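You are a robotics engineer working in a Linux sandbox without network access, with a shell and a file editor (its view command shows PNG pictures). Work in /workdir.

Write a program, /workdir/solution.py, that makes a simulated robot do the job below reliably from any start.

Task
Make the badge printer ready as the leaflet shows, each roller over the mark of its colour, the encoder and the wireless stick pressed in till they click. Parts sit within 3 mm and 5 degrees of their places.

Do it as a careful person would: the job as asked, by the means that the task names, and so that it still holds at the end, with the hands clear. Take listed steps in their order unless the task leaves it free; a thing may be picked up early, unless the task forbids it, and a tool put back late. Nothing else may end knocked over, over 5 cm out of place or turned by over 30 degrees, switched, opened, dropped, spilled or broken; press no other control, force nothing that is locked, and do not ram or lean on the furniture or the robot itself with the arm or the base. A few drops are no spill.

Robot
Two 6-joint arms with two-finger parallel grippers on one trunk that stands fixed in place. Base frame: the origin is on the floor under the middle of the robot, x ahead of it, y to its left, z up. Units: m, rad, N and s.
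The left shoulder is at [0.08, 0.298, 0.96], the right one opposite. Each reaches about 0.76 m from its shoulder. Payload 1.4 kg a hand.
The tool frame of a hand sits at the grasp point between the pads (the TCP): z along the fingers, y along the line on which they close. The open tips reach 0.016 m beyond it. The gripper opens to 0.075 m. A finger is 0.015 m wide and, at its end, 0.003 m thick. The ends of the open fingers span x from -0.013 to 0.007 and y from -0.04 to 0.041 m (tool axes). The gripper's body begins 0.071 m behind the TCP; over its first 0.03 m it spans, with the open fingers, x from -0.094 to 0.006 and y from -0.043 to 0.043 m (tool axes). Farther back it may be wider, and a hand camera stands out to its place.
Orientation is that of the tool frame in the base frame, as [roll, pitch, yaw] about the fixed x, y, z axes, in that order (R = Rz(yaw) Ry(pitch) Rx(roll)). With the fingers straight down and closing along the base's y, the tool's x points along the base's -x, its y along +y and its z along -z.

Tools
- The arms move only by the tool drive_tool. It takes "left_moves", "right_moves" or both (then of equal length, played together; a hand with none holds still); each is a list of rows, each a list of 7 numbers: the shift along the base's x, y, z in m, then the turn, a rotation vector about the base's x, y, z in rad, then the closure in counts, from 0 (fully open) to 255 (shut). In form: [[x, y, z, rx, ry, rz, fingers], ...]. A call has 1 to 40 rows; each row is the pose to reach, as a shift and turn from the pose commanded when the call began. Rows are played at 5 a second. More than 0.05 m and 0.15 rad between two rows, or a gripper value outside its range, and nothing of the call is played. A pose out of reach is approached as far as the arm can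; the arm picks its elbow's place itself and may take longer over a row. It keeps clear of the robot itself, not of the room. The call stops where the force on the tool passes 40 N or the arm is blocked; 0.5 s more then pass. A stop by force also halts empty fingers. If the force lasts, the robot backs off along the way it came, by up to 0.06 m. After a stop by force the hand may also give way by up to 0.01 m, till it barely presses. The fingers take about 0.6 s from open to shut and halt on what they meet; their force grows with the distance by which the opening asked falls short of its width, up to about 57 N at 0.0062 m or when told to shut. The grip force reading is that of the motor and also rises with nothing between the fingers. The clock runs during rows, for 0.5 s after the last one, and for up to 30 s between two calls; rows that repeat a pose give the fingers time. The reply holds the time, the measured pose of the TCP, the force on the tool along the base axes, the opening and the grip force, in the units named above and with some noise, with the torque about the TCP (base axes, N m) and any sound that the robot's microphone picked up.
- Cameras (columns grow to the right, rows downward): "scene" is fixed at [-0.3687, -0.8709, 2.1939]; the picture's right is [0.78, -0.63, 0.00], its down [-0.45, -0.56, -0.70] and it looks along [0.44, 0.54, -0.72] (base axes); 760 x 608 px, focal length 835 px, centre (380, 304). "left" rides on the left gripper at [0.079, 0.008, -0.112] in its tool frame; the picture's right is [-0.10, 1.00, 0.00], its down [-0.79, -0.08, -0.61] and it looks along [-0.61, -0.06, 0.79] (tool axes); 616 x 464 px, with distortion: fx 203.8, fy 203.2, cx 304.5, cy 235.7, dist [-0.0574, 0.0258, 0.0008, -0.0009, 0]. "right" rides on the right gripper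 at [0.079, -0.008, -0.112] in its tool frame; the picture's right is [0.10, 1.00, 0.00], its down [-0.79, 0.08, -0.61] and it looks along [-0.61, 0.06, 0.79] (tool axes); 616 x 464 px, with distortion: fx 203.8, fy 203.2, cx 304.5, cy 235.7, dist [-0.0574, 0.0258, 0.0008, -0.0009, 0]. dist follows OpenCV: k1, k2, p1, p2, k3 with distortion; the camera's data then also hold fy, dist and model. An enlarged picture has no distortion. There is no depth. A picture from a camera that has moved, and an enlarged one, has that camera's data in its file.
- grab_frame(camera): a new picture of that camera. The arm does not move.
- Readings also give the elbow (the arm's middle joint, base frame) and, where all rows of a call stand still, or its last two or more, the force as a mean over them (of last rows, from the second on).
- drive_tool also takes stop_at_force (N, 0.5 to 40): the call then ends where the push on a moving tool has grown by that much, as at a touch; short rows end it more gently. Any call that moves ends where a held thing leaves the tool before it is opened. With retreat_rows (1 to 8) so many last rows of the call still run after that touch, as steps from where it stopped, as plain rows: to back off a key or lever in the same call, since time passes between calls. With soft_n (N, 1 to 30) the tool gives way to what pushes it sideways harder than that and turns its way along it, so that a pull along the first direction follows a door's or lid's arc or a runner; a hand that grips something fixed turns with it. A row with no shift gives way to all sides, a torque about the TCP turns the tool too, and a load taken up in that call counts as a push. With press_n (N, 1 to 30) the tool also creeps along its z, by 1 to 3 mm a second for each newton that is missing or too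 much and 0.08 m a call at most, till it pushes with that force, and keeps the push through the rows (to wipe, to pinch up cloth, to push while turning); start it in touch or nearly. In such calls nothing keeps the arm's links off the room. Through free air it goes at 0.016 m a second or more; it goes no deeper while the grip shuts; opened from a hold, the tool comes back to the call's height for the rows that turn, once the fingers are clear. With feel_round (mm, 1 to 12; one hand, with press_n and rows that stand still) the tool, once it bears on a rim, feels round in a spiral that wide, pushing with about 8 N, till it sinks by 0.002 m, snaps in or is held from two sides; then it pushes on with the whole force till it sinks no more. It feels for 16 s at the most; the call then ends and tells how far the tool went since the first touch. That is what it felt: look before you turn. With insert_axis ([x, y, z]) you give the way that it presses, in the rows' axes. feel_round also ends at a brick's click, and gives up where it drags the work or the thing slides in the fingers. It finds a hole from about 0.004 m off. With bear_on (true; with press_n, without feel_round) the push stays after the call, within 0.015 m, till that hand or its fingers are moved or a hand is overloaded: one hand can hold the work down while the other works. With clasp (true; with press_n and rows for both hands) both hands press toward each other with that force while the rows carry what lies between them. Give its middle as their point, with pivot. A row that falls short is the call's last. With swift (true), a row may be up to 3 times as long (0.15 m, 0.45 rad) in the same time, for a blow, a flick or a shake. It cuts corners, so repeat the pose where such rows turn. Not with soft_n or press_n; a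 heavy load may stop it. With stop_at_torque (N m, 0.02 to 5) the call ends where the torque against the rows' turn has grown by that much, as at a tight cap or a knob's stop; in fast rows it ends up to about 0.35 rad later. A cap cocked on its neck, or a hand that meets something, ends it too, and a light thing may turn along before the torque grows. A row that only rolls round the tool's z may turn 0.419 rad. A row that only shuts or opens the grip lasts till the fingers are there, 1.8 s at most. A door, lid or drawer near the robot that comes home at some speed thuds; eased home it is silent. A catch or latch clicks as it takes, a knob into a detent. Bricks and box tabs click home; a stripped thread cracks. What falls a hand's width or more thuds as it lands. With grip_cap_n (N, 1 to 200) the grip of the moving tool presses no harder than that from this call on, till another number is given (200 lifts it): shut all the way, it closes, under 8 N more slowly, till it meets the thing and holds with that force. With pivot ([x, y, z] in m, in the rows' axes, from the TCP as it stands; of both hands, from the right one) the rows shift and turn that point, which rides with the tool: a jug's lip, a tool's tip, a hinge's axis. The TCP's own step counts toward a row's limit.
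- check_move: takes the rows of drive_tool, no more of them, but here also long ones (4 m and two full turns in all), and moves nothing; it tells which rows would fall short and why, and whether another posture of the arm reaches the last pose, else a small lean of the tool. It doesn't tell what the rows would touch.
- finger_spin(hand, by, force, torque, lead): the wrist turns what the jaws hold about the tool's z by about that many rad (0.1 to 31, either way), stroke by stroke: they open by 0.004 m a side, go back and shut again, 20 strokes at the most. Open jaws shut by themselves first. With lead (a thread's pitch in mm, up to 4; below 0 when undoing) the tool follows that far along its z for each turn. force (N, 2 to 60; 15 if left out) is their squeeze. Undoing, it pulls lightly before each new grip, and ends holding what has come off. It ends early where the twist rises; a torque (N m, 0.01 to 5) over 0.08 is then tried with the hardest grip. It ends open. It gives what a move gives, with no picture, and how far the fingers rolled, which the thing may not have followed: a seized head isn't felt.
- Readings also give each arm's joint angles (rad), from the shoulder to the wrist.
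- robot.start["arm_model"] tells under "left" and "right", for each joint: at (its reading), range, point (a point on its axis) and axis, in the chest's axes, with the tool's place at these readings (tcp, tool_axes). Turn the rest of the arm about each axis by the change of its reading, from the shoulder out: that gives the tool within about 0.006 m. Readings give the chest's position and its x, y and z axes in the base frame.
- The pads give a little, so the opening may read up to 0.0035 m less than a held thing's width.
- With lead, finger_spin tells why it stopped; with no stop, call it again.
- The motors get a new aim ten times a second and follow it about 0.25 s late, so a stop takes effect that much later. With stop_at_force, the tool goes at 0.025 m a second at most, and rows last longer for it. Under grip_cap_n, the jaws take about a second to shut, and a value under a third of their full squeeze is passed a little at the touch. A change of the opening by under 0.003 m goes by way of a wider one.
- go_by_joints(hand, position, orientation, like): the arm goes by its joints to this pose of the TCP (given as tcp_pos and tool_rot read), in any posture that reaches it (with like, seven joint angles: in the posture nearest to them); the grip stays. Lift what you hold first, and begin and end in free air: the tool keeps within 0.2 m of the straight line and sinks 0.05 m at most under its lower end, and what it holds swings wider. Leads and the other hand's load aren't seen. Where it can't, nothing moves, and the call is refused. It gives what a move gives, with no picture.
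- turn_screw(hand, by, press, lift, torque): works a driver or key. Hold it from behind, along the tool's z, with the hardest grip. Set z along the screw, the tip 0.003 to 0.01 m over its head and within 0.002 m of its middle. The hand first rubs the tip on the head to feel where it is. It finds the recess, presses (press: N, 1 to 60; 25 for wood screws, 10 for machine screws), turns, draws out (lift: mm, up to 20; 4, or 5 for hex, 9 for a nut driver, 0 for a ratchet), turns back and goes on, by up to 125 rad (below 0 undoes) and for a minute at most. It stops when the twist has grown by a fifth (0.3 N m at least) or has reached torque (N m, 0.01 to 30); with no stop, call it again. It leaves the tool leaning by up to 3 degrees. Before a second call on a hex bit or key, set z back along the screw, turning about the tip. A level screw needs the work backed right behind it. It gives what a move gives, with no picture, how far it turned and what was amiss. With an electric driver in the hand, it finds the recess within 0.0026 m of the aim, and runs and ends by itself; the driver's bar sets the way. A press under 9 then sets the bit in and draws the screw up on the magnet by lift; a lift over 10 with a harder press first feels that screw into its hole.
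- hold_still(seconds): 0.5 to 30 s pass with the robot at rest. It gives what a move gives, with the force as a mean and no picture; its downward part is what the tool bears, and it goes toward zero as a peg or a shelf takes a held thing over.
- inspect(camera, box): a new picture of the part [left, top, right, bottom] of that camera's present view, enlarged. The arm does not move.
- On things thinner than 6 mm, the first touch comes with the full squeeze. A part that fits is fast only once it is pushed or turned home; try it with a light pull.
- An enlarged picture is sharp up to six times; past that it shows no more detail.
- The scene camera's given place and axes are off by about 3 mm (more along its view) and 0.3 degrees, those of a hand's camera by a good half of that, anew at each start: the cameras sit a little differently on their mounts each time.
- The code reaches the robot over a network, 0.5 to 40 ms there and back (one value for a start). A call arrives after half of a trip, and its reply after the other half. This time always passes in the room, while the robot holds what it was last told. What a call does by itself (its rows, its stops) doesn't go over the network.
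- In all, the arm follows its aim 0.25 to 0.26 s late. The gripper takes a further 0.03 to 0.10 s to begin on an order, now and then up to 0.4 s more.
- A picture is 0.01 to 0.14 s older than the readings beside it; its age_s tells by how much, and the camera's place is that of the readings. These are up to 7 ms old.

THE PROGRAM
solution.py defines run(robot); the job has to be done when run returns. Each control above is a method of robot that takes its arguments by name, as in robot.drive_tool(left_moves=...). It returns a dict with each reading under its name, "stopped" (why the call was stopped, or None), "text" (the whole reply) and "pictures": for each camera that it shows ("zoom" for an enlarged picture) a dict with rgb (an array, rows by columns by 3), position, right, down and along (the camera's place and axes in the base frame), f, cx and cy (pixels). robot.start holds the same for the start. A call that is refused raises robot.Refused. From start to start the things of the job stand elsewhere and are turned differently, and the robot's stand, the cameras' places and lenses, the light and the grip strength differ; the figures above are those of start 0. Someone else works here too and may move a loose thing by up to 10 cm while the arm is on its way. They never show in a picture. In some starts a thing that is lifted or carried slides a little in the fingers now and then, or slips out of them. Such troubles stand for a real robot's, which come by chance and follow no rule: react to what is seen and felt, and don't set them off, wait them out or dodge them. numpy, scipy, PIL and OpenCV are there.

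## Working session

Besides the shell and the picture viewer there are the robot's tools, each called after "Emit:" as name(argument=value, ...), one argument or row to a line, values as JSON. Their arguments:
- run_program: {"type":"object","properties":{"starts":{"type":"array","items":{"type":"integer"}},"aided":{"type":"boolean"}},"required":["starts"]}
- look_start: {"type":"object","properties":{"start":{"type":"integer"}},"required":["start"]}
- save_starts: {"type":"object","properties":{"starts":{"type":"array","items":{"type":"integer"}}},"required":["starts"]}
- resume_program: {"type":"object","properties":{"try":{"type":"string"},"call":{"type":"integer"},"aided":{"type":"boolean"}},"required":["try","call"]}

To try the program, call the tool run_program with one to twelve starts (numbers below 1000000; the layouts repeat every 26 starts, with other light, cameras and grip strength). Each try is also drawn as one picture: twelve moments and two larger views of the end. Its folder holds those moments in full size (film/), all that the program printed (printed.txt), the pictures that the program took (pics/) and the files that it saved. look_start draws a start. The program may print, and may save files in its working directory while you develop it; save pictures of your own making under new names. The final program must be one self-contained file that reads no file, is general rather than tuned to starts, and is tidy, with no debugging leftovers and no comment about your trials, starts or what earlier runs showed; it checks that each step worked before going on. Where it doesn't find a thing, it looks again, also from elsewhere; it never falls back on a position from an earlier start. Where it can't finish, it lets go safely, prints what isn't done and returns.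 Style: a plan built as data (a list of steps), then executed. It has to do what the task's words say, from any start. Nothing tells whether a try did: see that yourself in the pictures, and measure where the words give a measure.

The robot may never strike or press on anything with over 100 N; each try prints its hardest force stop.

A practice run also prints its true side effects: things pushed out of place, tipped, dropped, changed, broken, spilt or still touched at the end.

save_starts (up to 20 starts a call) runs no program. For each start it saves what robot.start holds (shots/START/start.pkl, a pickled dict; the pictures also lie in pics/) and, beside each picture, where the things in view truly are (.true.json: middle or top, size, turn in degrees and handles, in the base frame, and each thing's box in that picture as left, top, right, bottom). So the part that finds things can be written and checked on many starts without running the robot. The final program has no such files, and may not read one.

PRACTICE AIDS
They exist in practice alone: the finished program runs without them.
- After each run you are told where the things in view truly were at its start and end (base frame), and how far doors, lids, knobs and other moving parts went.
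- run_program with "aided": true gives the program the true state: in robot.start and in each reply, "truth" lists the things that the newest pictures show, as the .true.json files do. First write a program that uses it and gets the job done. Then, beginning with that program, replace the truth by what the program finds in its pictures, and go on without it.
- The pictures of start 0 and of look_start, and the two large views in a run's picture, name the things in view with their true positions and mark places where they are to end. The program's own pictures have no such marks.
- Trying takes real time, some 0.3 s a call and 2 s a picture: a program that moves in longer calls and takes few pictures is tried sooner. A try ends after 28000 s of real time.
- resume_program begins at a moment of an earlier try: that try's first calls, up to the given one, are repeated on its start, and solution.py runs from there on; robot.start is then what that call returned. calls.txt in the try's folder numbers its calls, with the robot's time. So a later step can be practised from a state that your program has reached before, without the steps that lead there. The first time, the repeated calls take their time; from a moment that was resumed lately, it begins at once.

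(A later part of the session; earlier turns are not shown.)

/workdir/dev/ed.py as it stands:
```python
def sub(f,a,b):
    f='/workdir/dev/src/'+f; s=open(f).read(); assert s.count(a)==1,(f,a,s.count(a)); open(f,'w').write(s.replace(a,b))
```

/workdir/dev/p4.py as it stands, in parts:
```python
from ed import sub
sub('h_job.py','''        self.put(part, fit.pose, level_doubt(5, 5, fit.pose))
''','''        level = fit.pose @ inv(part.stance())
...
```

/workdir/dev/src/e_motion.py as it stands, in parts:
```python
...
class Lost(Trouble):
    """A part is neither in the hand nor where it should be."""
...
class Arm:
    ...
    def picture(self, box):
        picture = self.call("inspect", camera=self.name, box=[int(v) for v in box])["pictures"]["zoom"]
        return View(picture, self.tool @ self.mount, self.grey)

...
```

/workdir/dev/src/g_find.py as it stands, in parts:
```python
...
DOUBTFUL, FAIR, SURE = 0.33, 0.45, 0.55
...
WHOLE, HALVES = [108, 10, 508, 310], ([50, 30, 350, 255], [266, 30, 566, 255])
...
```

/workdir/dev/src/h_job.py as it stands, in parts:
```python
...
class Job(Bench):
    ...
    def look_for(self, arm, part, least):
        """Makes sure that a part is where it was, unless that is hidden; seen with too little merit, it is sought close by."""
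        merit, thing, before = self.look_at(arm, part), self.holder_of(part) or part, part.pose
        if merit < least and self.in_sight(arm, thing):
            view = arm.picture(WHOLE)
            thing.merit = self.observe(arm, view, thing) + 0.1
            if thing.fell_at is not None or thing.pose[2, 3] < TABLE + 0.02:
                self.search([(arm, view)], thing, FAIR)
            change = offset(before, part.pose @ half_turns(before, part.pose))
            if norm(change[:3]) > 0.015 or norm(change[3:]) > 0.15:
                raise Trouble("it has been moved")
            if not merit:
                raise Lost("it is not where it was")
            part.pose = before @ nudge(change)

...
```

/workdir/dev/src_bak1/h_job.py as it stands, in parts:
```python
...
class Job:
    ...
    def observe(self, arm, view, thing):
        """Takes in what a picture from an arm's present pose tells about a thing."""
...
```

View /workdir/dev/ov.png

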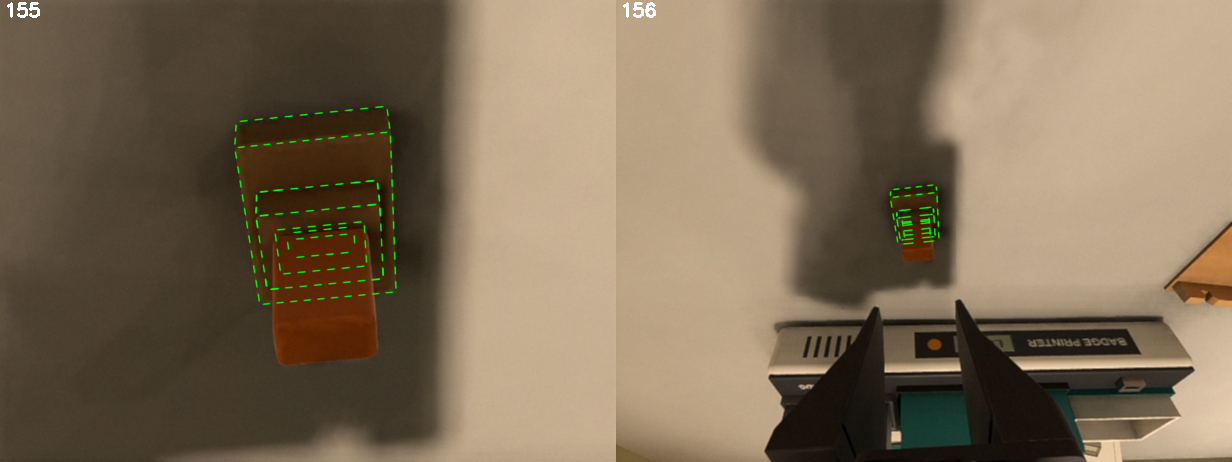

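```bash
cd /workdir/runs/038_start167; grep -an "PLAN wireless" log.txt; awk '/PLAN wireless/{f=1} f' log.txt | grep -a -v "^  [lr] p" | head -70
```

```text
780:PLAN wireless stick left cost0.1 w18 gap 36 tilt15d q[-21  32  94  43  -8 -25] -> tilt15d q[ 6 49 52 67  0  7] to [543.1 348.6 799.9]  c429 0.2s
805:PLAN wireless stick left cost0.1 w18 gap 36 tilt15d q[-20  32  95  42  -7 -24] -> tilt15d q[ 7 50 52 67  0  7] to [543.1 348.4 800.1]  c444 0.2s
831:PLAN wireless stick left cost0.1 w18 gap 36 tilt15d q[-20  32  95  42  -7 -23] -> tilt15d q[ 7 50 52 67  1  7] to [543.1 348.4 800.2]  c460 0.2s
856:PLAN wireless stick left cost0.1 w18 gap 36 tilt15d q[-20  32  95  42  -7 -23] -> tilt15d q[ 7 50 52 67  1  7] to [543.0 348.3 800.3]  c476 0.2s
882:PLAN wireless stick left cost0.1 w18 gap 36 tilt15d q[-20  32  95  42  -7 -23] -> tilt15d q[ 7 50 52 67  1  7] to [543.0 348.3 800.4]  c492 0.2s
908:PLAN wireless stick left cost0.1 w18 gap 36 tilt15d q[-20  32  95  42  -7 -23] -> tilt15d q[ 7 50 52 67  1  7] to [542.9 348.3 800.4]  c508 0.2s
PLAN wireless stick left cost0.1 w18 gap 36 tilt15d q[-21  32  94  43  -8 -25] -> tilt15d q[ 6 49 52 67  0  7] to [543.1 348.6 799.9]  c429 0.2s
    pic155 stick stand q0.27 n34 d[-0.9 0.9 -0.6 0.1 0.0 -0.5] sd[1.3 1.5 1.1 0.3 0.3 1.5]
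    pic155 stick stand q0.27 n34 d[-1.1 0.9 -0.2 0.2 -0.2 -0.4] sd[3.9 4.0 3.7 0.7 0.7 1.6]
    pic156 stick stand q0.44 n16 d[-0.8 0.9 -0.6 0.1 0.1 -0.1] sd[1.3 1.5 1.1 0.3 0.3 1.5]
    pic156 stick stand q0.46 n17 d[-0.6 1.0 -1.0 0.1 -0.0 -0.0] sd[3.9 4.0 3.7 0.7 0.7 1.6]
SAY wireless stick: it is not where it was
    pic157 ? q0.63 n223 d[0.0 0.2 1.8 -0.1 0.0 -0.1] sd[2.0 2.3 1.5 0.3 0.3 0.3]
    pic158 ? q0.46 n48 d[0.0 0.1 0.1 0.0 0.0 -0.0] sd[0.3 0.3 0.4 0.1 0.1 0.1]
    pic158 ? q0.50 n52 d[0.2 0.2 -0.3 0.1 0.1 -0.0] sd[5.3 4.9 4.2 0.6 0.6 0.6]
    pic160 ? q0.68 n182 d[-0.9 1.5 0.6 0.0 0.1 0.1] sd[2.8 2.3 2.2 0.3 0.3 0.3]
ROUND [157, 158, 159, 160] prin1.00 leaf0.76 rest0.45
    pic161 ? q0.66 n207 d[-0.4 -0.1 -0.2 -0.1 0.1 0.1] sd[1.6 2.2 1.6 0.2 0.2 0.3]
    pic162 ? q0.62 n38 d[0.0 -0.1 -0.0 -0.0 -0.0 0.0] sd[0.5 0.4 0.5 0.1 0.1 0.1]
    pic164 ? q0.68 n220 d[-0.3 -0.4 -0.7 -0.1 0.1 -0.1] sd[2.4 2.3 2.1 0.2 0.2 0.3]
    pic161 roller rest q0.73 n55 d[0.3 1.1 0.2 0.1 -0.0 -0.1] sd[0.7 0.6 0.7 0.2 0.2 0.2]
    pic162 roller rest q0.74 n56 d[0.0 0.3 0.0 0.0 0.0 0.0] sd[0.4 0.3 0.6 0.2 0.2 0.2]
    pic164 roller rest q0.78 n25 d[0.5 -0.1 -0.5 -0.0 -0.1 -0.0] sd[0.6 0.6 0.7 0.2 0.2 0.2]
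    pic161 stick stand q0.75 n27 d[0.7 1.3 -0.6 0.0 -0.0 1.0] sd[0.6 0.8 0.6 0.2 0.2 2.2]
ROUND [161, 162, 163, 164] prin1.00 leaf0.76 rest0.70 stan0.71
FOUND printer [587.7 217.3 -1.4], leaflet [850.2 261.0 2.5], roller rest [454.5 430.6 -8.7], stick stand [413.3 163.1 3.5], feed roller [588.8 243.5 -1.6], cleaning roller [587.3 190.8 -1.4], encoder [587.7 217.2 178.5], ribbon cassette [588.3 217.3 -1.4], hood [587.8 217.4 178.2], hopper [584.9 85.9 178.6], card stack [584.7 86.1 178.7], card weight [585.0 86.3 178.6], hopper lid [584.8 85.7 178.5], catcher [591.3 347.1 178.6], wireless stick [413.3 163.1 3.5]
PLAN wireless stick left cost0.1 w18 gap 36 tilt15d q[-20  32  95  42  -7 -24] -> tilt15d q[ 7 50 52 67  0  7] to [543.1 348.4 800.1]  c444 0.2s
    pic165 stick stand q0.30 n37 d[-2.0 -1.8 -0.7 -0.1 0.2 0.1] sd[1.3 1.5 1.1 0.3 0.3 1.5]
    pic165 stick stand q0.29 n36 d[-2.2 -1.7 -0.3 0.1 0.0 0.0] sd[3.9 4.0 3.7 0.7 0.7 1.7]
    pic166 stick stand q0.43 n16 d[-1.8 -1.4 -0.7 -0.1 0.1 0.1] sd[1.3 1.5 1.1 0.3 0.3 1.5]
    pic166 stick stand q0.42 n16 d[-1.7 -1.6 -0.9 -0.0 0.0 0.2] sd[3.9 4.0 3.7 0.7 0.7 1.7]
SAY wireless stick: it is not where it was
    pic167 ? q0.65 n236 d[0.1 -0.4 1.3 -0.1 -0.0 -0.2] sd[1.9 2.3 1.5 0.3 0.3 0.3]
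    pic168 ? q0.54 n58 d[0.0 0.1 0.0 0.0 0.0 -0.0] sd[0.3 0.3 0.4 0.1 0.1 0.1]
    pic168 ? q0.55 n59 d[0.3 0.1 -0.4 0.1 0.1 0.0] sd[5.2 4.9 4.2 0.6 0.6 0.6]
    pic170 ? q0.68 n182 d[0.7 0.4 0.5 0.0 0.0 -0.0] sd[2.8 2.3 2.2 0.3 0.3 0.3]
ROUND [167, 168, 169, 170] prin1.00 leaf0.76 rest0.45
    pic171 ? q0.66 n202 d[-1.5 -0.6 -0.7 -0.1 0.2 -0.0] sd[1.6 2.2 1.6 0.2 0.2 0.3]
    pic172 ? q0.63 n36 d[0.0 -0.0 -0.0 -0.0 -0.0 0.0] sd[0.5 0.5 0.5 0.1 0.1 0.1]
    pic174 ? q0.68 n227 d[-1.4 0.0 -1.2 -0.1 0.2 0.0] sd[2.4 2.2 2.1 0.2 0.2 0.3]
    pic171 roller rest q0.71 n54 d[0.0 0.7 0.2 0.0 -0.0 -0.0] sd[0.7 0.5 0.7 0.2 0.2 0.2]
    pic172 roller rest q0.73 n56 d[0.0 0.1 0.0 0.0 0.0 0.0] sd[0.4 0.3 0.6 0.2 0.2 0.2]
    pic174 roller rest q0.79 n24 d[0.4 -0.0 -0.5 -0.0 -0.0 -0.0] sd[0.6 0.6 0.7 0.1 0.2 0.2]
    pic171 stick stand q0.74 n25 d[0.5 1.1 -0.5 0.0 -0.0 1.3] sd[0.6 0.8 0.6 0.2 0.2 2.0]
ROUND [171, 172, 173, 174] prin1.00 leaf0.76 rest0.71 stan0.72
FOUND printer [587.7 217.2 -1.4], leaflet [850.2 260.9 2.5], roller rest [454.6 430.8 -8.7], stick stand [413.2 163.1 3.2], feed roller [588.7 243.5 -1.6], cleaning roller [587.3 190.8 -1.4], encoder [587.7 217.2 178.5], ribbon cassette [588.3 217.3 -1.4], hood [587.7 217.3 178.2], hopper [584.9 85.9 178.6], card stack [584.7 86.1 178.7], card weight [585.0 86.3 178.6], hopper lid [584.8 85.7 178.5], catcher [591.3 347.1 178.6], wireless stick [413.2 163.1 3.2]
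PLAN wireless stick left cost0.1 w18 gap 36 tilt15d q[-20  32  95  42  -7 -23] -> tilt15d q[ 7 50 52 67  1  7] to [543.1 348.4 800.2]  c460 0.2s
    pic175 stick stand q0.29 n36 d[-1.4 -2.3 -0.5 -0.2 0.1 1.4] sd[1.3 1.5 1.1 0.3 0.3 1.5]
    pic175 stick stand q0.29 n36 d[-1.8 -2.2 0.2 0.0 -0.1 1.1] sd[3.9 4.0 3.7 0.7 0.7 1.6]
    pic176 stick stand q0.49 n18 d[-1.3 -2.1 -0.5 -0.1 0.1 0.0] sd[1.3 1.5 1.1 0.3 0.3 1.5]
    pic176 stick stand q0.51 n19 d[-1.2 -2.2 -0.9 0.0 -0.0 0.1] sd[3.9 4.0 3.7 0.7 0.7 1.6]
SAY wireless stick: it is not where it was
    pic177 ? q0.67 n242 d[-0.3 -0.4 1.2 -0.1 0.0 -0.2] sd[1.9 2.3 1.5 0.3 0.3 0.3]
    pic178 ? q0.57 n61 d[0.0 0.1 0.0 0.0 0.0 -0.0] sd[0.3 0.3 0.3 0.1 0.1 0.1]
    pic180 ? q0.68 n181 d[0.4 0.7 1.0 0.1 0.0 0.0] sd[2.8 2.3 2.1 0.3 0.3 0.3]
ROUND [177, 178, 179, 180] prin1.00 leaf0.76 rest0.45
    pic181 ? q0.66 n203 d[-1.1 -1.2 -0.3 -0.2 0.1 -0.0] sd[1.6 2.2 1.6 0.2 0.2 0.3]
    pic182 ? q0.62 n36 d[0.0 -0.1 -0.1 -0.0 -0.0 0.0] sd[0.5 0.5 0.5 0.1 0.1 0.1]
    pic184 ? q0.69 n231 d[-2.4 1.3 -1.0 -0.0 0.2 0.1] sd[2.4 2.2 2.1 0.2 0.2 0.3]
    pic181 roller rest q0.74 n56 d[0.1 0.4 0.1 0.0 -0.0 -0.0] sd[0.6 0.5 0.7 0.2 0.2 0.2]
    pic182 roller rest q0.75 n57 d[-0.0 0.1 0.1 0.0 0.0 -0.0] sd[0.4 0.3 0.6 0.2 0.2 0.1]
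    pic184 roller rest q0.78 n22 d[0.3 -0.0 -0.5 -0.0 -0.1 -0.0] sd[0.5 0.6 0.7 0.1 0.2 0.2]
    pic181 stick stand q0.74 n25 d[0.6 1.0 -0.4 0.0 -0.0 1.4] sd[0.6 0.8 0.6 0.2 0.2 2.0]
ROUND [181, 182, 183, 184] prin1.00 leaf0.76 rest0.72 stan0.70
FOUND printer [587.5 217.2 -1.5], leaflet [850.0 260.8 2.5], roller rest [454.6 431.0 -8.7], stick stand [413.1 163.2 2.6], feed roller [588.6 243.5 -1.6], cleaning roller [587.2 190.8 -1.4], encoder [587.6 217.2 178.4], ribbon cassette [588.2 217.2 -1.4], hood [587.6 217.3 178.2], hopper [584.8 85.9 178.6], card stack [584.6 86.0 178.7], card weight [584.9 86.2 178.5], hopper lid [584.7 85.7 178.5], catcher [591.2 347.1 178.6], wireless stick [413.1 163.2 2.6]
PLAN wireless stick left cost0.1 w18 gap 36 tilt15d q[-20  32  95  42  -7 -23] -> tilt15d q[ 7 50 52 67  1  7] to [543.0 348.3 800.3]  c476 0.2s
    pic185 stick stand q0.28 n36 d[-2.0 -1.9 -0.1 -0.1 0.1 0.5] sd[1.3 1.5 1.1 0.3 0.3 1.5]
    pic185 stick stand q0.28 n36 d[-2.3 -1.8 0.7 0.0 -0.2 0.8] sd[3.9 4.0 3.7 0.7 0.7 1.6]
    pic186 stick stand q0.44 n16 d[-1.5 -1.8 -0.7 -0.1 0.1 0.4] sd[1.3 1.5 1.1 0.3 0.3 1.5]
    pic186 stick stand q0.46 n17 d[-1.4 -1.9 -1.1 -0.1 0.0 0.2] sd[3.9 4.0 3.7 0.7 0.7 1.6]
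SAY wireless stick: it is not where it was
    pic187 ? q0.64 n229 d[0.7 0.9 1.3 -0.1 -0.1 0.0] sd[1.9 2.3 1.5 0.3 0.3 0.3]
    pic188 ? q0.50 n54 d[0.0 0.1 0.0 0.0 0.0 -0.0] sd[0.3 0.3 0.4 0.1 0.1 0.1]
    pic188 ? q0.50 n54 d[0.2 0.2 -0.2 0.1 0.1 0.0] sd[5.2 4.9 4.2 0.6 0.6 0.6]
    pic190 ? q0.68 n182 d[0.8 0.7 0.9 0.1 -0.0 -0.0] sd[2.7 2.3 2.1 0.3 0.3 0.3]
ROUND [187, 188, 189, 190] prin1.00 leaf0.76 rest0.45
```

```bash
cd /workdir/dev; cp -r src src_bak10; python - <<'E'
from ed import sub
sub('h_job.py','''            view = arm.picture(WHOLE)
            thing.merit = self.observe(arm, view, thing) + 0.1
''','''            view = arm.picture(WHOLE)
            wider = self.observe(arm, view, thing)
            thing.merit = wider + 0.1
''')
sub('h_job.py','''            if not merit:
                raise Lost("it is not where it was")
            part.pose = before''','''            if not merit and wider < DOUBTFUL:
                raise Lost("it is not where it was")
            part.pose = before''')
E
cd /workdir/runs/038_start167; grep -a "SHOVE\|SAY" log.txt | head -40; awk '/SHOVE encoder/{n++} n==2' log.txt | head -60
```

```text
SHOVE encoder left top from [695.5 308.7 49.6] to [701.0 338.2 49.3] at [-10.0 -4.0 20.0] tilt32 [  3.  70.  33.  48.  -8. -76.] c26 12s
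SHOVED [700.5 328.1 50.3]
SHOVE encoder left top from [700.5 328.1 50.3] to [712.3 397.1 50.3] at [0.0 0.0 20.0] tilt36 [  3.  69.  38.  45. -19. -91.] c40 9s
SHOVED [710.6 384.6 48.8]
SHOVE encoder left top from [710.6 384.6 48.8] to [688.5 450.7 46.2] at [-10.0 -4.0 20.0] tilt36 [ 8. 73. 28. 49. 16. 90.] c52 3s
SHOVED [710.5 387.9 48.6]
SHOVE encoder left top from [710.5 387.9 48.6] to [658.3 433.5 52.5] at [10.0 -4.0 20.0] tilt44 [ 9. 76. 26. 39.  9. 41.] c67 3s
SHOVED [705.8 392.8 48.8]
SHOVE encoder left top from [705.8 392.8 48.8] to [683.7 458.9 46.2] at [-10.0 -4.0 20.0] tilt40 [ 8. 73. 30. 41.  8. 41.] c79 3s
SHOVED [705.5 392.9 48.7]
SHOVE encoder left top from [705.5 392.9 48.7] to [653.3 438.4 52.6] at [10.0 -4.0 20.0] tilt36 [ 16.  79.  21.  48.  11. -95.] c93 3s
SHOVED [702.5 394.6 48.8]
SHOVE encoder left top from [702.5 394.6 48.8] to [680.3 460.7 46.2] at [-10.0 -4.0 20.0] tilt32 [ 11.  75.  24.  53.  -8. -76.] c107 6s
SHOVED [702.3 397.6 48.6]
SHOVE encoder left top from [702.3 397.6 48.6] to [650.1 443.2 52.5] at [10.0 -4.0 20.0] tilt44 [ 17.  78.  23.  40.  13. -49.] c123 3s
SHOVED [655.7 442.2 53.6]
SAY wireless stick: it is not where it was
SAY wireless stick: it is not where it was
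SAY wireless stick: it is not where it was
SAY wireless stick: it is not where it was
SAY wireless stick: it is not where it was
SAY The printer is ready.
SHOVE encoder left top from [700.5 328.1 50.3] to [712.3 397.1 50.3] at [0.0 0.0 20.0] tilt36 [  3.  69.  38.  45. -19. -91.] c40 9s
  l p28 dq[-3.4 -6.6 19.4 -12.0 -12.9 -17.4] miss[0.0 0.5 -0.4 0.6 -0.1 -0.1] mm[-1.4 0.7 -3.6] gap0.0 t133 c41 
    pic21 printer q0.52 n133 d[-0.7 -2.6 1.1 0.1 0.1 -0.0] sd[1.5 2.0 1.4 0.3 0.3 0.4]
    pic21 printer q0.52 n133 d[-0.8 -2.6 1.1 0.2 0.2 -0.0] sd[4.1 4.2 4.1 0.7 0.7 0.7]
    pic22 encoder q0.25 n18 d[-3.7 0.7 -0.2 0.1 0.0 0.7] sd[1.8 1.6 0.6 0.2 0.2 0.9]
    pic22 encoder q0.43 n32 d[0.5 1.4 -5.3 0.2 -0.1 0.6] sd[4.0 3.9 3.5 0.6 0.6 1.1]
    pic23 encoder q0.36 n7 d[-0.0 0.0 -0.0 0.0 -0.0 0.0] sd[0.5 0.3 0.5 0.3 0.3 0.3]
    pic23 encoder q0.39 n8 d[0.2 0.2 -0.5 0.1 -0.1 0.1] sd[3.6 3.6 3.5 0.7 0.7 0.7]
  l p8 dq[-0.4 2.3 3.6 -6.3 -0.6 -0.5] miss[0.1 -0.0 0.3 -0.0 0.1 0.0] mm[-1.0 0.4 -1.1] gap0.0 t136 c45 
    pic24 encoder q0.37 n29 d[-0.3 0.2 -0.9 -0.0 -0.1 -0.0] sd[1.1 1.1 0.9 0.3 0.3 0.3]
    pic24 encoder q0.38 n29 d[-0.1 0.2 -1.0 -0.1 -0.2 -0.0] sd[3.7 3.7 3.6 0.7 0.7 0.7]
  l p8 dq[-0.1 0.3 0.4 -1.1 -0.1 0.0] miss[-0.0 -0.5 1.0 -0.6 -0.2 -0.1] mm[-1.0 0.0 0.3] gap0.0 t138 c47 
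  l p4 dq[0.0 0.8 -0.9 0.3 0.2 0.1] miss[-0.1 -0.5 0.6 -0.1 -0.1 0.0] mm[-0.9 -0.8 2.0] gap0.0 t140 c48 
  l p4 dq[7.1 7.3 -14.1 5.1 3.9 6.0] miss[-0.3 -0.5 1.6 -1.4 0.1 -0.1] mm[0.2 -3.3 -1.4] gap0.0 t146 c49 
  l p8 dq[0.0 -0.3 -0.1 0.4 0.0 0.0] miss[-0.1 0.0 -0.4 0.1 0.1 0.0] mm[1.7 -1.3 2.5] gap0.0 t148 c50 
  l p28 dq[0.0 -3.3 -7.1 10.4 0.0 0.0] miss[-0.1 -2.1 1.6 -0.6 -0.0 -0.1] mm[1.0 -1.1 14.1] gap0.0 t151 c51 
    pic25 WIDE q0.00 n0 d[-0.1 -1.4 0.0 -0.0 -0.0 -0.0] sd[13.4 13.5 1.4 0.3 0.3 12.0]
    pic25 WIDE q0.42 n16 d[18.8 10.5 -0.7 0.1 0.1 -1.9] sd[13.4 13.6 1.4 0.3 0.3 12.0]
    pic25 WIDE q0.43 n16 d[-11.4 -7.0 -0.8 0.1 0.1 -1.9] sd[13.4 13.6 1.4 0.3 0.3 12.0]
    pic25 encoder q0.41 n15 d[-0.1 -0.0 -0.7 0.1 0.1 0.1] sd[5.9 6.4 1.4 0.3 0.3 5.0]
    pic25 encoder q0.44 n16 d[0.2 0.2 -1.3 0.3 0.2 -0.0] sd[7.0 7.4 3.8 0.7 0.7 5.1]
SHOVED [710.6 384.6 48.8]
```

```bash
cd /workdir/runs/038_start167; awk '/SHOVE encoder/{n++} n>=3 && n<=8' log.txt | grep -a -v "WIDE" | cut -c1-170 | head -120
```

```text
SHOVE encoder left top from [710.6 384.6 48.8] to [688.5 450.7 46.2] at [-10.0 -4.0 20.0] tilt36 [ 8. 73. 28. 49. 16. 90.] c52 3s
  l p28 dq[-1.3 1.5 2.8 -1.1 31.6 175.5] miss[-0.1 0.2 1.2 -0.3 -0.3 -0.0] mm[-4.2 -1.0 -9.9] gap0.0 t165 c54 
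    pic26 printer q0.59 n50 d[-0.8 0.4 -1.1 -0.1 -0.0 -0.2] sd[1.5 1.9 1.6 0.3 0.3 0.3]
    pic27 encoder q0.37 n28 d[1.7 1.2 -2.2 0.2 0.1 -0.1] sd[2.0 2.0 0.8 0.3 0.3 0.9]
    pic27 encoder q0.51 n38 d[1.0 -0.5 -4.5 0.2 -0.3 0.1] sd[4.1 4.1 3.6 0.7 0.7 1.0]
    pic28 encoder q0.57 n13 d[0.1 -0.1 0.0 -0.0 -0.0 -0.0] sd[0.3 0.4 0.4 0.3 0.4 0.3]
  l p8 dq[0.1 1.2 5.0 -7.3 -0.1 0.2] miss[-0.1 0.5 -0.8 0.8 0.0 0.1] mm[-0.3 -1.4 -1.4] gap0.0 t168 c58 
    pic29 encoder q0.54 n45 d[0.0 0.3 -0.9 -0.0 -0.0 -0.0] sd[1.0 1.1 0.9 0.3 0.3 0.4]
    pic29 encoder q0.53 n44 d[0.0 0.2 -0.9 -0.1 -0.1 -0.1] sd[3.7 3.7 3.6 0.7 0.7 0.7]
  l p8 dq[0.1 -0.1 1.3 -1.6 0.0 -0.1] miss[-0.1 0.2 -1.1 0.6 -0.1 -0.0] mm[2.3 -0.3 4.0] gap0.0 t170 c60 
  l p5 dq[0.0 0.0 0.6 0.0 -0.1 0.0] miss[0.0 0.1 -0.8 0.3 -0.0 0.1] mm[2.3 0.6 3.6] gap0.0 t172 c61 
  l p5 dq[0.0 0.0 0.5 0.0 0.0 0.0] miss[0.1 -0.2 0.6 -0.4 0.0 -0.0] mm[-0.4 0.6 -0.2] gap0.0 t173 c62 
  l p4 dq[-0.0 0.3 0.3 -0.8 0.2 -0.1] miss[-0.1 0.2 -0.4 0.8 -0.2 0.0] mm[-1.5 -0.5 -0.9] gap0.0 t175 c63 
  l p4 dq[7.3 -3.2 6.3 -1.5 3.9 6.5] miss[-1.3 0.5 0.1 -2.3 1.5 -0.3] mm[9.4 -16.7 -0.5] gap0.0 t180 c64 
  l p8 dq[0.0 -0.3 -0.1 0.4 0.0 0.0] miss[-0.2 -0.0 -0.2 -0.3 0.2 -0.0] mm[2.5 -2.8 2.3] gap0.0 t182 c65 
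  l p28 dq[0.0 -4.5 -4.9 9.4 0.0 0.0] miss[-0.0 0.4 -0.7 0.8 0.0 0.2] mm[-0.9 -0.7 -2.2] gap0.0 t185 c66 
    pic30 encoder q0.66 n16 d[0.0 0.1 -1.2 0.0 0.0 -0.0] sd[5.8 6.0 1.3 0.3 0.3 5.0]
SHOVED [710.5 387.9 48.6]
SHOVE encoder left top from [710.5 387.9 48.6] to [658.3 433.5 52.5] at [10.0 -4.0 20.0] tilt44 [ 9. 76. 26. 39.  9. 41.] c67 3s
  l p28 dq[-4.7 7.1 -8.8 -9.6 -12.4 -55.9] miss[0.2 0.0 2.0 -0.1 -0.2 0.0] mm[-8.0 1.3 -13.6] gap0.0 t194 c68 
    pic31 printer q0.51 n74 d[0.8 2.1 1.3 0.0 0.1 -0.1] sd[1.5 1.9 1.5 0.3 0.3 0.3]
    pic31 printer q0.51 n74 d[0.3 2.1 1.7 -0.1 0.2 -0.2] sd[4.3 4.2 4.4 0.7 0.7 0.7]
    pic32 encoder q0.38 n27 d[-1.8 1.9 -1.3 0.2 0.2 -0.1] sd[1.7 2.1 0.7 0.2 0.2 1.4]
    pic32 encoder q0.60 n42 d[-1.3 -2.1 -3.8 -0.3 -0.0 -0.2] sd[4.0 4.1 3.6 0.6 0.6 1.5]
  l p8 dq[-0.0 2.6 0.9 -5.6 0.6 -0.0] miss[0.1 0.2 -0.7 0.5 0.1 0.1] mm[0.3 0.9 1.4] gap0.0 t196 c71 
    pic33 encoder q0.49 n46 d[-0.2 0.5 -1.1 0.1 -0.2 0.3] sd[1.0 1.1 0.8 0.3 0.3 0.6]
    pic33 encoder q0.49 n46 d[-0.1 0.4 -1.1 0.1 -0.3 0.4] sd[3.7 3.7 3.6 0.7 0.7 0.8]
  l p8 dq[-0.2 -0.2 2.0 -2.1 -0.5 -0.3] miss[0.0 -0.5 1.0 -0.5 -0.1 -0.1] mm[-1.4 0.1 -0.3] gap0.0 t198 c73 
  l p4 dq[0.0 0.8 -1.0 0.2 0.1 0.1] miss[0.1 -0.7 1.4 -0.3 -0.0 -0.0] mm[-2.9 0.9 -0.5] gap0.0 t200 c74 
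  l p4 dq[5.6 -13.0 26.4 -12.8 3.9 4.3] miss[0.3 1.2 0.6 1.7 -0.6 -0.2] mm[-14.1 2.2 -20.0] gap0.0 t209 c76 
  l p8 dq[0.0 -0.4 -0.0 0.4 0.0 0.0] miss[-0.0 0.2 -0.0 -0.2 0.1 0.0] mm[0.6 -0.6 -1.0] gap0.0 t211 c77 
  l p28 dq[0.0 -6.4 -2.2 8.5 0.0 0.0] miss[-0.0 0.1 0.2 -0.1 -0.0 -0.0] mm[-0.8 -0.3 -1.9] gap0.0 t214 c78 
    pic34 encoder q0.55 n17 d[0.0 -0.1 -2.6 0.1 0.1 0.1] sd[5.7 5.9 1.4 0.3 0.3 5.0]
    pic34 encoder q0.71 n22 d[0.5 -2.5 -3.9 -0.0 -0.1 0.1] sd[6.8 6.9 3.8 0.7 0.7 5.1]
SHOVED [705.8 392.8 48.8]
SHOVE encoder left top from [705.8 392.8 48.8] to [683.7 458.9 46.2] at [-10.0 -4.0 20.0] tilt40 [ 8. 73. 30. 41.  8. 41.] c79 3s
  l p28 dq[-6.9 13.4 -26.7 12.9 -4.2 -3.5] miss[-0.1 -0.1 -0.0 0.2 -0.0 -0.0] mm[-0.3 -0.8 0.8] gap0.0 t223 c80 
    pic35 printer q0.49 n96 d[-0.6 1.4 3.6 -0.1 0.6 -0.1] sd[2.4 2.6 1.8 0.4 0.4 0.5]
    pic35 printer q0.49 n97 d[-0.8 1.4 3.8 -0.1 0.7 -0.1] sd[4.7 4.6 4.4 0.7 0.7 0.8]
    pic36 encoder q0.48 n24 d[-1.8 0.4 -2.1 0.0 0.3 -0.5] sd[2.2 2.7 0.7 0.2 0.2 1.3]
    pic36 encoder q0.67 n34 d[-1.1 -0.8 -3.2 -0.1 -0.1 -0.1] sd[4.2 4.5 3.6 0.6 0.6 1.5]
  l p8 dq[0.1 2.9 1.8 -4.3 0.3 0.2] miss[-0.0 0.3 -0.8 0.5 -0.0 0.1] mm[1.0 -0.0 0.7] gap0.0 t226 c83 
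    pic37 encoder q0.51 n36 d[1.1 -0.2 0.4 -0.2 -0.1 -0.2] sd[1.0 1.2 0.9 0.3 0.5 0.6]
    pic37 encoder q0.51 n36 d[1.1 -0.4 0.3 -0.3 -0.3 -0.1] sd[3.7 3.7 3.6 0.7 0.8 0.9]
  l p8 dq[0.1 0.0 1.2 -1.4 0.2 0.1] miss[-0.0 -0.5 -0.3 0.1 -0.1 -0.0] mm[2.5 0.4 7.5] gap0.0 t228 c85 
  l p5 dq[0.0 0.0 1.4 -1.0 0.0 0.0] miss[-0.1 -0.4 -0.3 0.2 -0.1 -0.1] mm[1.5 -0.3 5.0] gap0.0 t229 c86 
  l p5 dq[0.0 0.0 1.1 -0.9 0.0 0.2] miss[-0.0 -0.1 0.6 -0.7 0.0 -0.1] mm[-0.0 -0.3 -1.3] gap0.0 t231 c87 
  l p5 dq[0.0 0.0 0.0 0.0 -0.2 0.3] miss[0.0 0.0 0.0 -0.1 0.2 -0.0] mm[0.2 -0.2 0.0] gap0.0 t232 c88 
  l p4 dq[0.1 1.2 -2.4 1.9 0.3 -0.2] miss[-0.1 -0.1 0.1 -0.0 -0.2 0.0] mm[-0.1 -0.1 0.2] gap0.0 t235 c89 
  l p4 dq[7.1 -3.3 6.5 -2.0 4.6 5.7] miss[0.6 0.5 1.2 2.1 -1.1 -0.2] mm[-17.4 5.4 -17.7] gap0.0 t240 c90 
  l p8 dq[0.0 -0.3 -0.1 0.4 0.0 0.0] miss[-0.0 -0.1 0.6 -0.4 -0.1 -0.1] mm[-1.2 -0.6 -1.9] gap0.0 t242 c91 
  l p28 dq[0.0 -4.9 -4.2 9.1 0.0 0.0] miss[-0.1 -0.1 0.1 0.1 0.0 -0.0] mm[-0.5 -1.1 0.1] gap0.0 t245 c92 
    pic38 encoder q0.78 n24 d[-0.0 0.1 -2.1 0.1 0.0 -0.0] sd[5.7 5.8 1.3 0.3 0.3 5.0]
SHOVED [705.5 392.9 48.7]
SHOVE encoder left top from [705.5 392.9 48.7] to [653.3 438.4 52.6] at [10.0 -4.0 20.0] tilt36 [ 16.  79.  21.  48.  11. -95.] c93 3s
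  l p28 dq[0.1 10.8 -14.0 2.6 -0.7 -142.7] miss[-0.1 -0.3 0.4 -0.0 -0.5 0.6] mm[-0.7 -0.5 -0.3] gap0.0 t258 c95 
    pic39 printer q0.70 n66 d[-0.4 1.1 0.8 0.0 -0.1 0.0] sd[1.5 1.8 1.7 0.3 0.3 0.3]
    pic40 encoder q0.31 n17 d[-2.5 -1.9 -1.4 0.0 -0.1 -0.1] sd[2.0 2.4 0.7 0.3 0.3 1.2]
    pic40 encoder q0.58 n40 d[-1.0 -1.9 -5.3 -0.5 -0.1 -0.0] sd[4.1 4.3 3.6 0.7 0.7 1.4]
    pic41 encoder q0.56 n10 d[-0.0 0.0 -0.0 -0.0 -0.0 0.0] sd[0.3 0.2 0.6 0.3 0.3 0.3]
  l p8 dq[0.3 1.4 6.4 -8.3 0.8 -0.7] miss[-0.1 -0.6 0.9 -0.4 -0.3 -0.1] mm[-0.7 0.0 0.5] gap0.0 t262 c99 
    pic42 encoder q0.48 n25 d[-0.3 1.5 -0.6 0.1 -0.1 -0.1] sd[1.1 1.1 0.9 0.3 0.3 0.3]
    pic42 encoder q0.52 n26 d[-0.4 1.6 -0.6 0.5 -0.2 -0.2] sd[3.7 3.7 3.6 0.7 0.7 0.7]
  l p8 dq[0.1 0.6 -0.1 -0.5 0.2 0.3] miss[0.0 0.7 -1.4 0.7 0.1 0.2] mm[1.2 0.4 0.4] gap0.0 t263 c101 
  l p5 dq[0.0 0.0 0.0 0.3 0.0 0.0] miss[-0.0 0.1 -0.2 0.3 -0.1 -0.0] mm[-0.2 0.1 -0.2] gap0.0 t265 c102 
  l p4 dq[-0.0 -0.4 1.6 -1.5 -0.0 -0.2] miss[0.1 -0.5 0.5 0.6 -0.1 0.1] mm[-2.6 0.4 0.3] gap0.0 t267 c103 
  l p4 dq[6.2 -11.2 23.3 -11.3 3.6 5.3] miss[-0.1 1.2 0.8 1.4 -0.2 0.2] mm[-12.3 -5.0 -20.9] gap0.0 t275 c104 
  l p8 dq[0.0 -0.4 0.0 0.3 0.0 0.0] miss[-0.0 -0.1 -0.0 -0.4 0.3 0.0] mm[1.6 -0.4 2.2] gap0.0 t277 c105 
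  l p28 dq[0.0 -6.7 -1.3 8.0 0.0 0.0] miss[-0.1 0.0 -0.5 0.2 -0.0 -0.1] mm[1.9 -0.1 2.5] gap0.0 t280 c106 
    pic43 encoder q0.72 n22 d[-0.1 0.0 -1.8 0.1 0.0 -0.0] sd[5.6 5.7 1.4 0.3 0.3 5.0]
SHOVED [702.5 394.6 48.8]
SHOVE encoder left top from [702.5 394.6 48.8] to [680.3 460.7 46.2] at [-10.0 -4.0 20.0] tilt32 [ 11.  75.  24.  53.  -8. -76.] c107 6s
  l p28 dq[-11.3 13.1 -30.8 16.6 -22.8 14.0] miss[0.1 0.5 -0.7 0.5 0.8 -0.1] mm[-0.6 -1.6 -2.1] gap0.0 t291 c108 
    pic44 printer q0.63 n133 d[2.0 0.8 0.4 0.1 0.2 0.2] sd[1.5 1.8 1.4 0.3 0.3 0.3]
    pic45 encoder q0.39 n27 d[-2.2 -3.5 -1.5 0.1 0.4 0.9] sd[1.8 1.8 0.7 0.3 0.3 0.9]
    pic45 encoder q0.44 n31 d[-1.3 -3.4 -2.5 0.3 0.2 0.8] sd[4.0 4.0 3.6 0.7 0.7 1.1]
    pic46 encoder q0.56 n10 d[-0.0 0.1 -0.0 0.0 0.0 -0.0] sd[0.4 0.2 0.4 0.2 0.2 0.3]
  l p8 dq[-0.7 3.3 0.5 -3.6 -1.6 -1.3] miss[0.1 -0.9 0.1 -0.9 0.2 0.2] mm[5.2 1.9 11.3] gap0.0 t294 c112 
    pic47 encoder q0.38 n29 d[-0.3 0.3 -2.2 0.1 -0.0 -0.3] sd[1.0 1.0 0.8 0.2 0.2 0.3]
    pic47 encoder q0.48 n36 d[0.6 0.3 -3.0 0.0 -0.4 -0.5] sd[3.7 3.7 3.6 0.6 0.6 0.7]
  l p5 dq[0.0 0.0 2.2 -0.7 0.3 0.0] miss[0.1 -0.7 -0.1 -0.2 -0.1 -0.1] mm[2.9 1.7 8.6] gap0.0 t296 c114 
  l p5 dq[0.0 0.0 1.7 -1.0 0.4 0.0] miss[-0.1 -0.4 -0.2 0.5 -0.2 0.0] mm[0.4 0.2 4.7] gap0.0 t298 c115 
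  l p5 dq[0.0 0.0 1.1 -1.1 0.0 0.0] miss[0.0 -0.1 -0.2 0.3 0.0 0.0] mm[-0.0 0.0 1.9] gap0.0 t300 c116 
  l p8 dq[-0.2 2.3 -3.4 1.7 -0.5 0.1] miss[0.1 -0.7 0.7 -0.5 0.0 -0.1] mm[1.3 1.1 4.4] gap0.0 t302 c117 
  l p5 dq[0.0 0.0 0.8 -0.5 0.3 0.0] miss[0.0 0.2 -0.4 -0.0 -0.1 -0.1] mm[0.9 0.7 0.2] gap0.0 t304 c118 
  l p4 dq[-0.1 0.6 -0.7 0.5 -0.2 0.1] miss[0.1 0.0 0.3 0.2 0.0 -0.0] mm[-1.9 0.2 -2.2] gap0.0 t305 c119 
  l p4 dq[7.0 -4.6 9.2 -5.6 3.6 6.1] miss[0.6 0.9 1.3 1.7 -0.9 0.4] mm[-17.2 4.7 -20.9] gap0.0 t311 c120 
  l p8 dq[0.0 -0.3 -0.1 0.4 0.0 0.0] miss[-0.0 0.3 -0.1 0.2 0.1 0.1] mm[-1.3 -0.9 -2.8] gap0.0 t312 c121 
  l p28 dq[0.0 -4.1 -5.6 9.7 0.0 0.0] miss[-0.1 -0.4 1.1 -0.5 0.0 -0.1] mm[-1.3 -1.5 -1.5] gap0.0 t315 c122 
    pic48 encoder q0.75 n24 d[-0.3 0.1 -2.1 0.1 0.1 -0.2] sd[5.5 5.6 1.3 0.3 0.3 5.0]
SHOVED [702.3 397.6 48.6]
SHOVE encoder left top from [702.3 397.6 48.6] to [650.1 443.2 52.5] at [10.0 -4.0 20.0] tilt44 [ 17.  78.  23.  40.  13. -49.] c123 3s
  l p28 dq[-1.2 6.4 -5.7 -15.3 19.2 21.4] miss[-0.0 0.7 -0.4 0.4 -0.3 -0.2] mm[-1.5 0.2 -6.2] gap0.0 t324 c124 
    pic49 printer q0.60 n91 d[-1.2 0.4 0.3 0.1 0.0 -0.3] sd[1.4 1.7 1.5 0.3 0.3 0.3]
    pic50 encoder q0.60 n20 d[-1.5 -1.2 -1.3 -0.0 0.3 -0.7] sd[1.6 1.6 0.6 0.2 0.2 0.7]
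  l p8 dq[-0.0 2.7 1.6 -4.6 1.0 0.7] miss[0.0 0.1 0.5 -0.3 -0.0 0.1] mm[-1.3 -0.0 -3.5] gap0.0 t327 c127 
  l p5 dq[0.2 0.0 0.0 -0.7 1.1 -0.3] miss[-0.1 -0.4 0.8 -0.5 -0.0 0.0] mm[-0.4 -0.9 -0.1] gap0.0 t328 c129 
  l p8 dq[-0.2 0.7 -1.0 0.7 -1.1 0.1] miss[0.1 -0.5 0.6 -0.5 0.1 -0.0] mm[0.5 0.4 2.7] gap0.0 t330 c130 
  l p5 dq[-0.3 0.0 0.0 0.5 -1.1 0.0] miss[0.0 0.0 -0.0 -0.2 0.1 0.0] mm[0.6 0.3 0.7] gap0.0 t332 c131 
  l p4 dq[0.2 0.8 -0.5 -0.2 0.9 -0.0] miss[0.0 -0.7 1.7 -0.7 -0.2 -0.0] mm[-2.2 -0.0 -1.7] gap0.0 t333 c132 
  l p4 dq[6.2 -11.8 23.6 -10.6 4.2 5.0] miss[0.2 0.0 0.5 0.2 0.7 0.1] mm[-3.7 -1.5 -3.2] gap0.0 t342 c133 
  l p8 dq[0.0 -0.4 -0.0 0.4 0.0 0.0] miss[0.0 -0.1 0.1 0.4 0.3 -0.0] mm[-1.4 -1.4 -0.2] gap0.0 t344 c134 
  l p28 dq[0.0 -5.9 -2.6 8.5 0.0 0.0] miss[-0.2 0.3 -0.6 0.4 -0.1 -0.1] mm[1.0 -1.5 -0.8] gap0.0 t346 c135 
    pic52 encoder q0.60 n25 d[-0.2 0.1 -2.8 0.0 -0.0 -0.2] sd[5.5 5.6 1.3 0.3 0.3 5.0]
SHOVED [655.7 442.2 53.6]
PLAN feed roller left cost0.5 w22 gap 39 tilt25d q[ 18  33 100  27   9  24] -> tilt25d q[-5 51 53 54 -4 -4] to [590.0 244.1 811.4]  c136 0.3s
  l p28 dq[-5.1 -34.8 51.9 -1.0 -9.9 67.3] miss[-0.0 0.1 0.7 -0.5 -0.2 -0.5] mm[-3.1 -0.8 -3.8] gap40.1 t353 c137 
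    pic53 roller rest q0.51 n165 d[1.9 2.0 -2.6 0.0 0.0 -0.1] sd[1.7 1.8 1.2 0.3 0.3 0.4]
    pic53 roller rest q0.52 n167 d[2.0 2.0 -2.7 0.0 0.0 -0.0] sd[4.0 4.0 3.7 0.7 0.7 0.7]
    pic53 feed roller q0.43 n18 d[0.0 0.3 -0.1 0.0 0.0 -0.2] sd[1.0 1.0 0.4 0.2 0.2 1.0]
    pic54 roller rest q0.62 n100 d[-0.1 0.0 -0.0 0.0 0.0 -0.0] sd[0.2 0.2 0.3 0.2 0.1 0.1]
  l p8 dq[0.1 4.9 1.4 -6.7 0.3 0.7] miss[-0.0 0.1 0.5 -0.0 0.3 0.1] mm[-2.9 -1.8 -2.6] gap40.1 t357 c140 
    pic55 roller rest q0.50 n172 d[-0.7 0.5 -0.5 0.0 0.1 0.1] sd[0.8 0.9 0.7 0.2 0.2 0.2]
    pic55 roller rest q0.50 n172 d[-0.7 0.5 -0.5 0.1 0.1 0.2] sd[3.6 3.7 3.6 0.6 0.6 0.6]
    pic55 feed roller q0.51 n21 d[0.0 0.1 -0.1 0.0 -0.0 0.0] sd[0.4 0.3 0.4 0.2 0.2 0.3]
  l p5 dq[0.0 -0.3 0.0 -0.5 -0.5 0.0] miss[0.0 -0.1 -0.0 -0.1 -0.0 -0.1] mm[0.8 0.4 1.1] gap40.1 t359 c142 
  l p8 dq[0.0 3.6 0.7 -3.9 0.2 -0.1] miss[0.0 0.2 0.4 -0.0 0.3 0.1] mm[-3.4 -1.7 -3.1] gap40.1 t362 c143 
  l p5 dq[0.0 -0.4 0.0 -0.5 -0.2 0.0] miss[-0.0 0.2 0.1 0.0 -0.0 0.0] mm[-1.0 -0.5 -1.4] gap40.1 t363 c144 
  l p5 dq[0.0 0.0 0.0 -0.3 0.0 0.0] miss[0.0 0.0 0.0 -0.2 0.1 0.1] mm[0.6 0.3 0.1] gap40.1 t364 c145 
  fingers 0.0 -> 20.1
```

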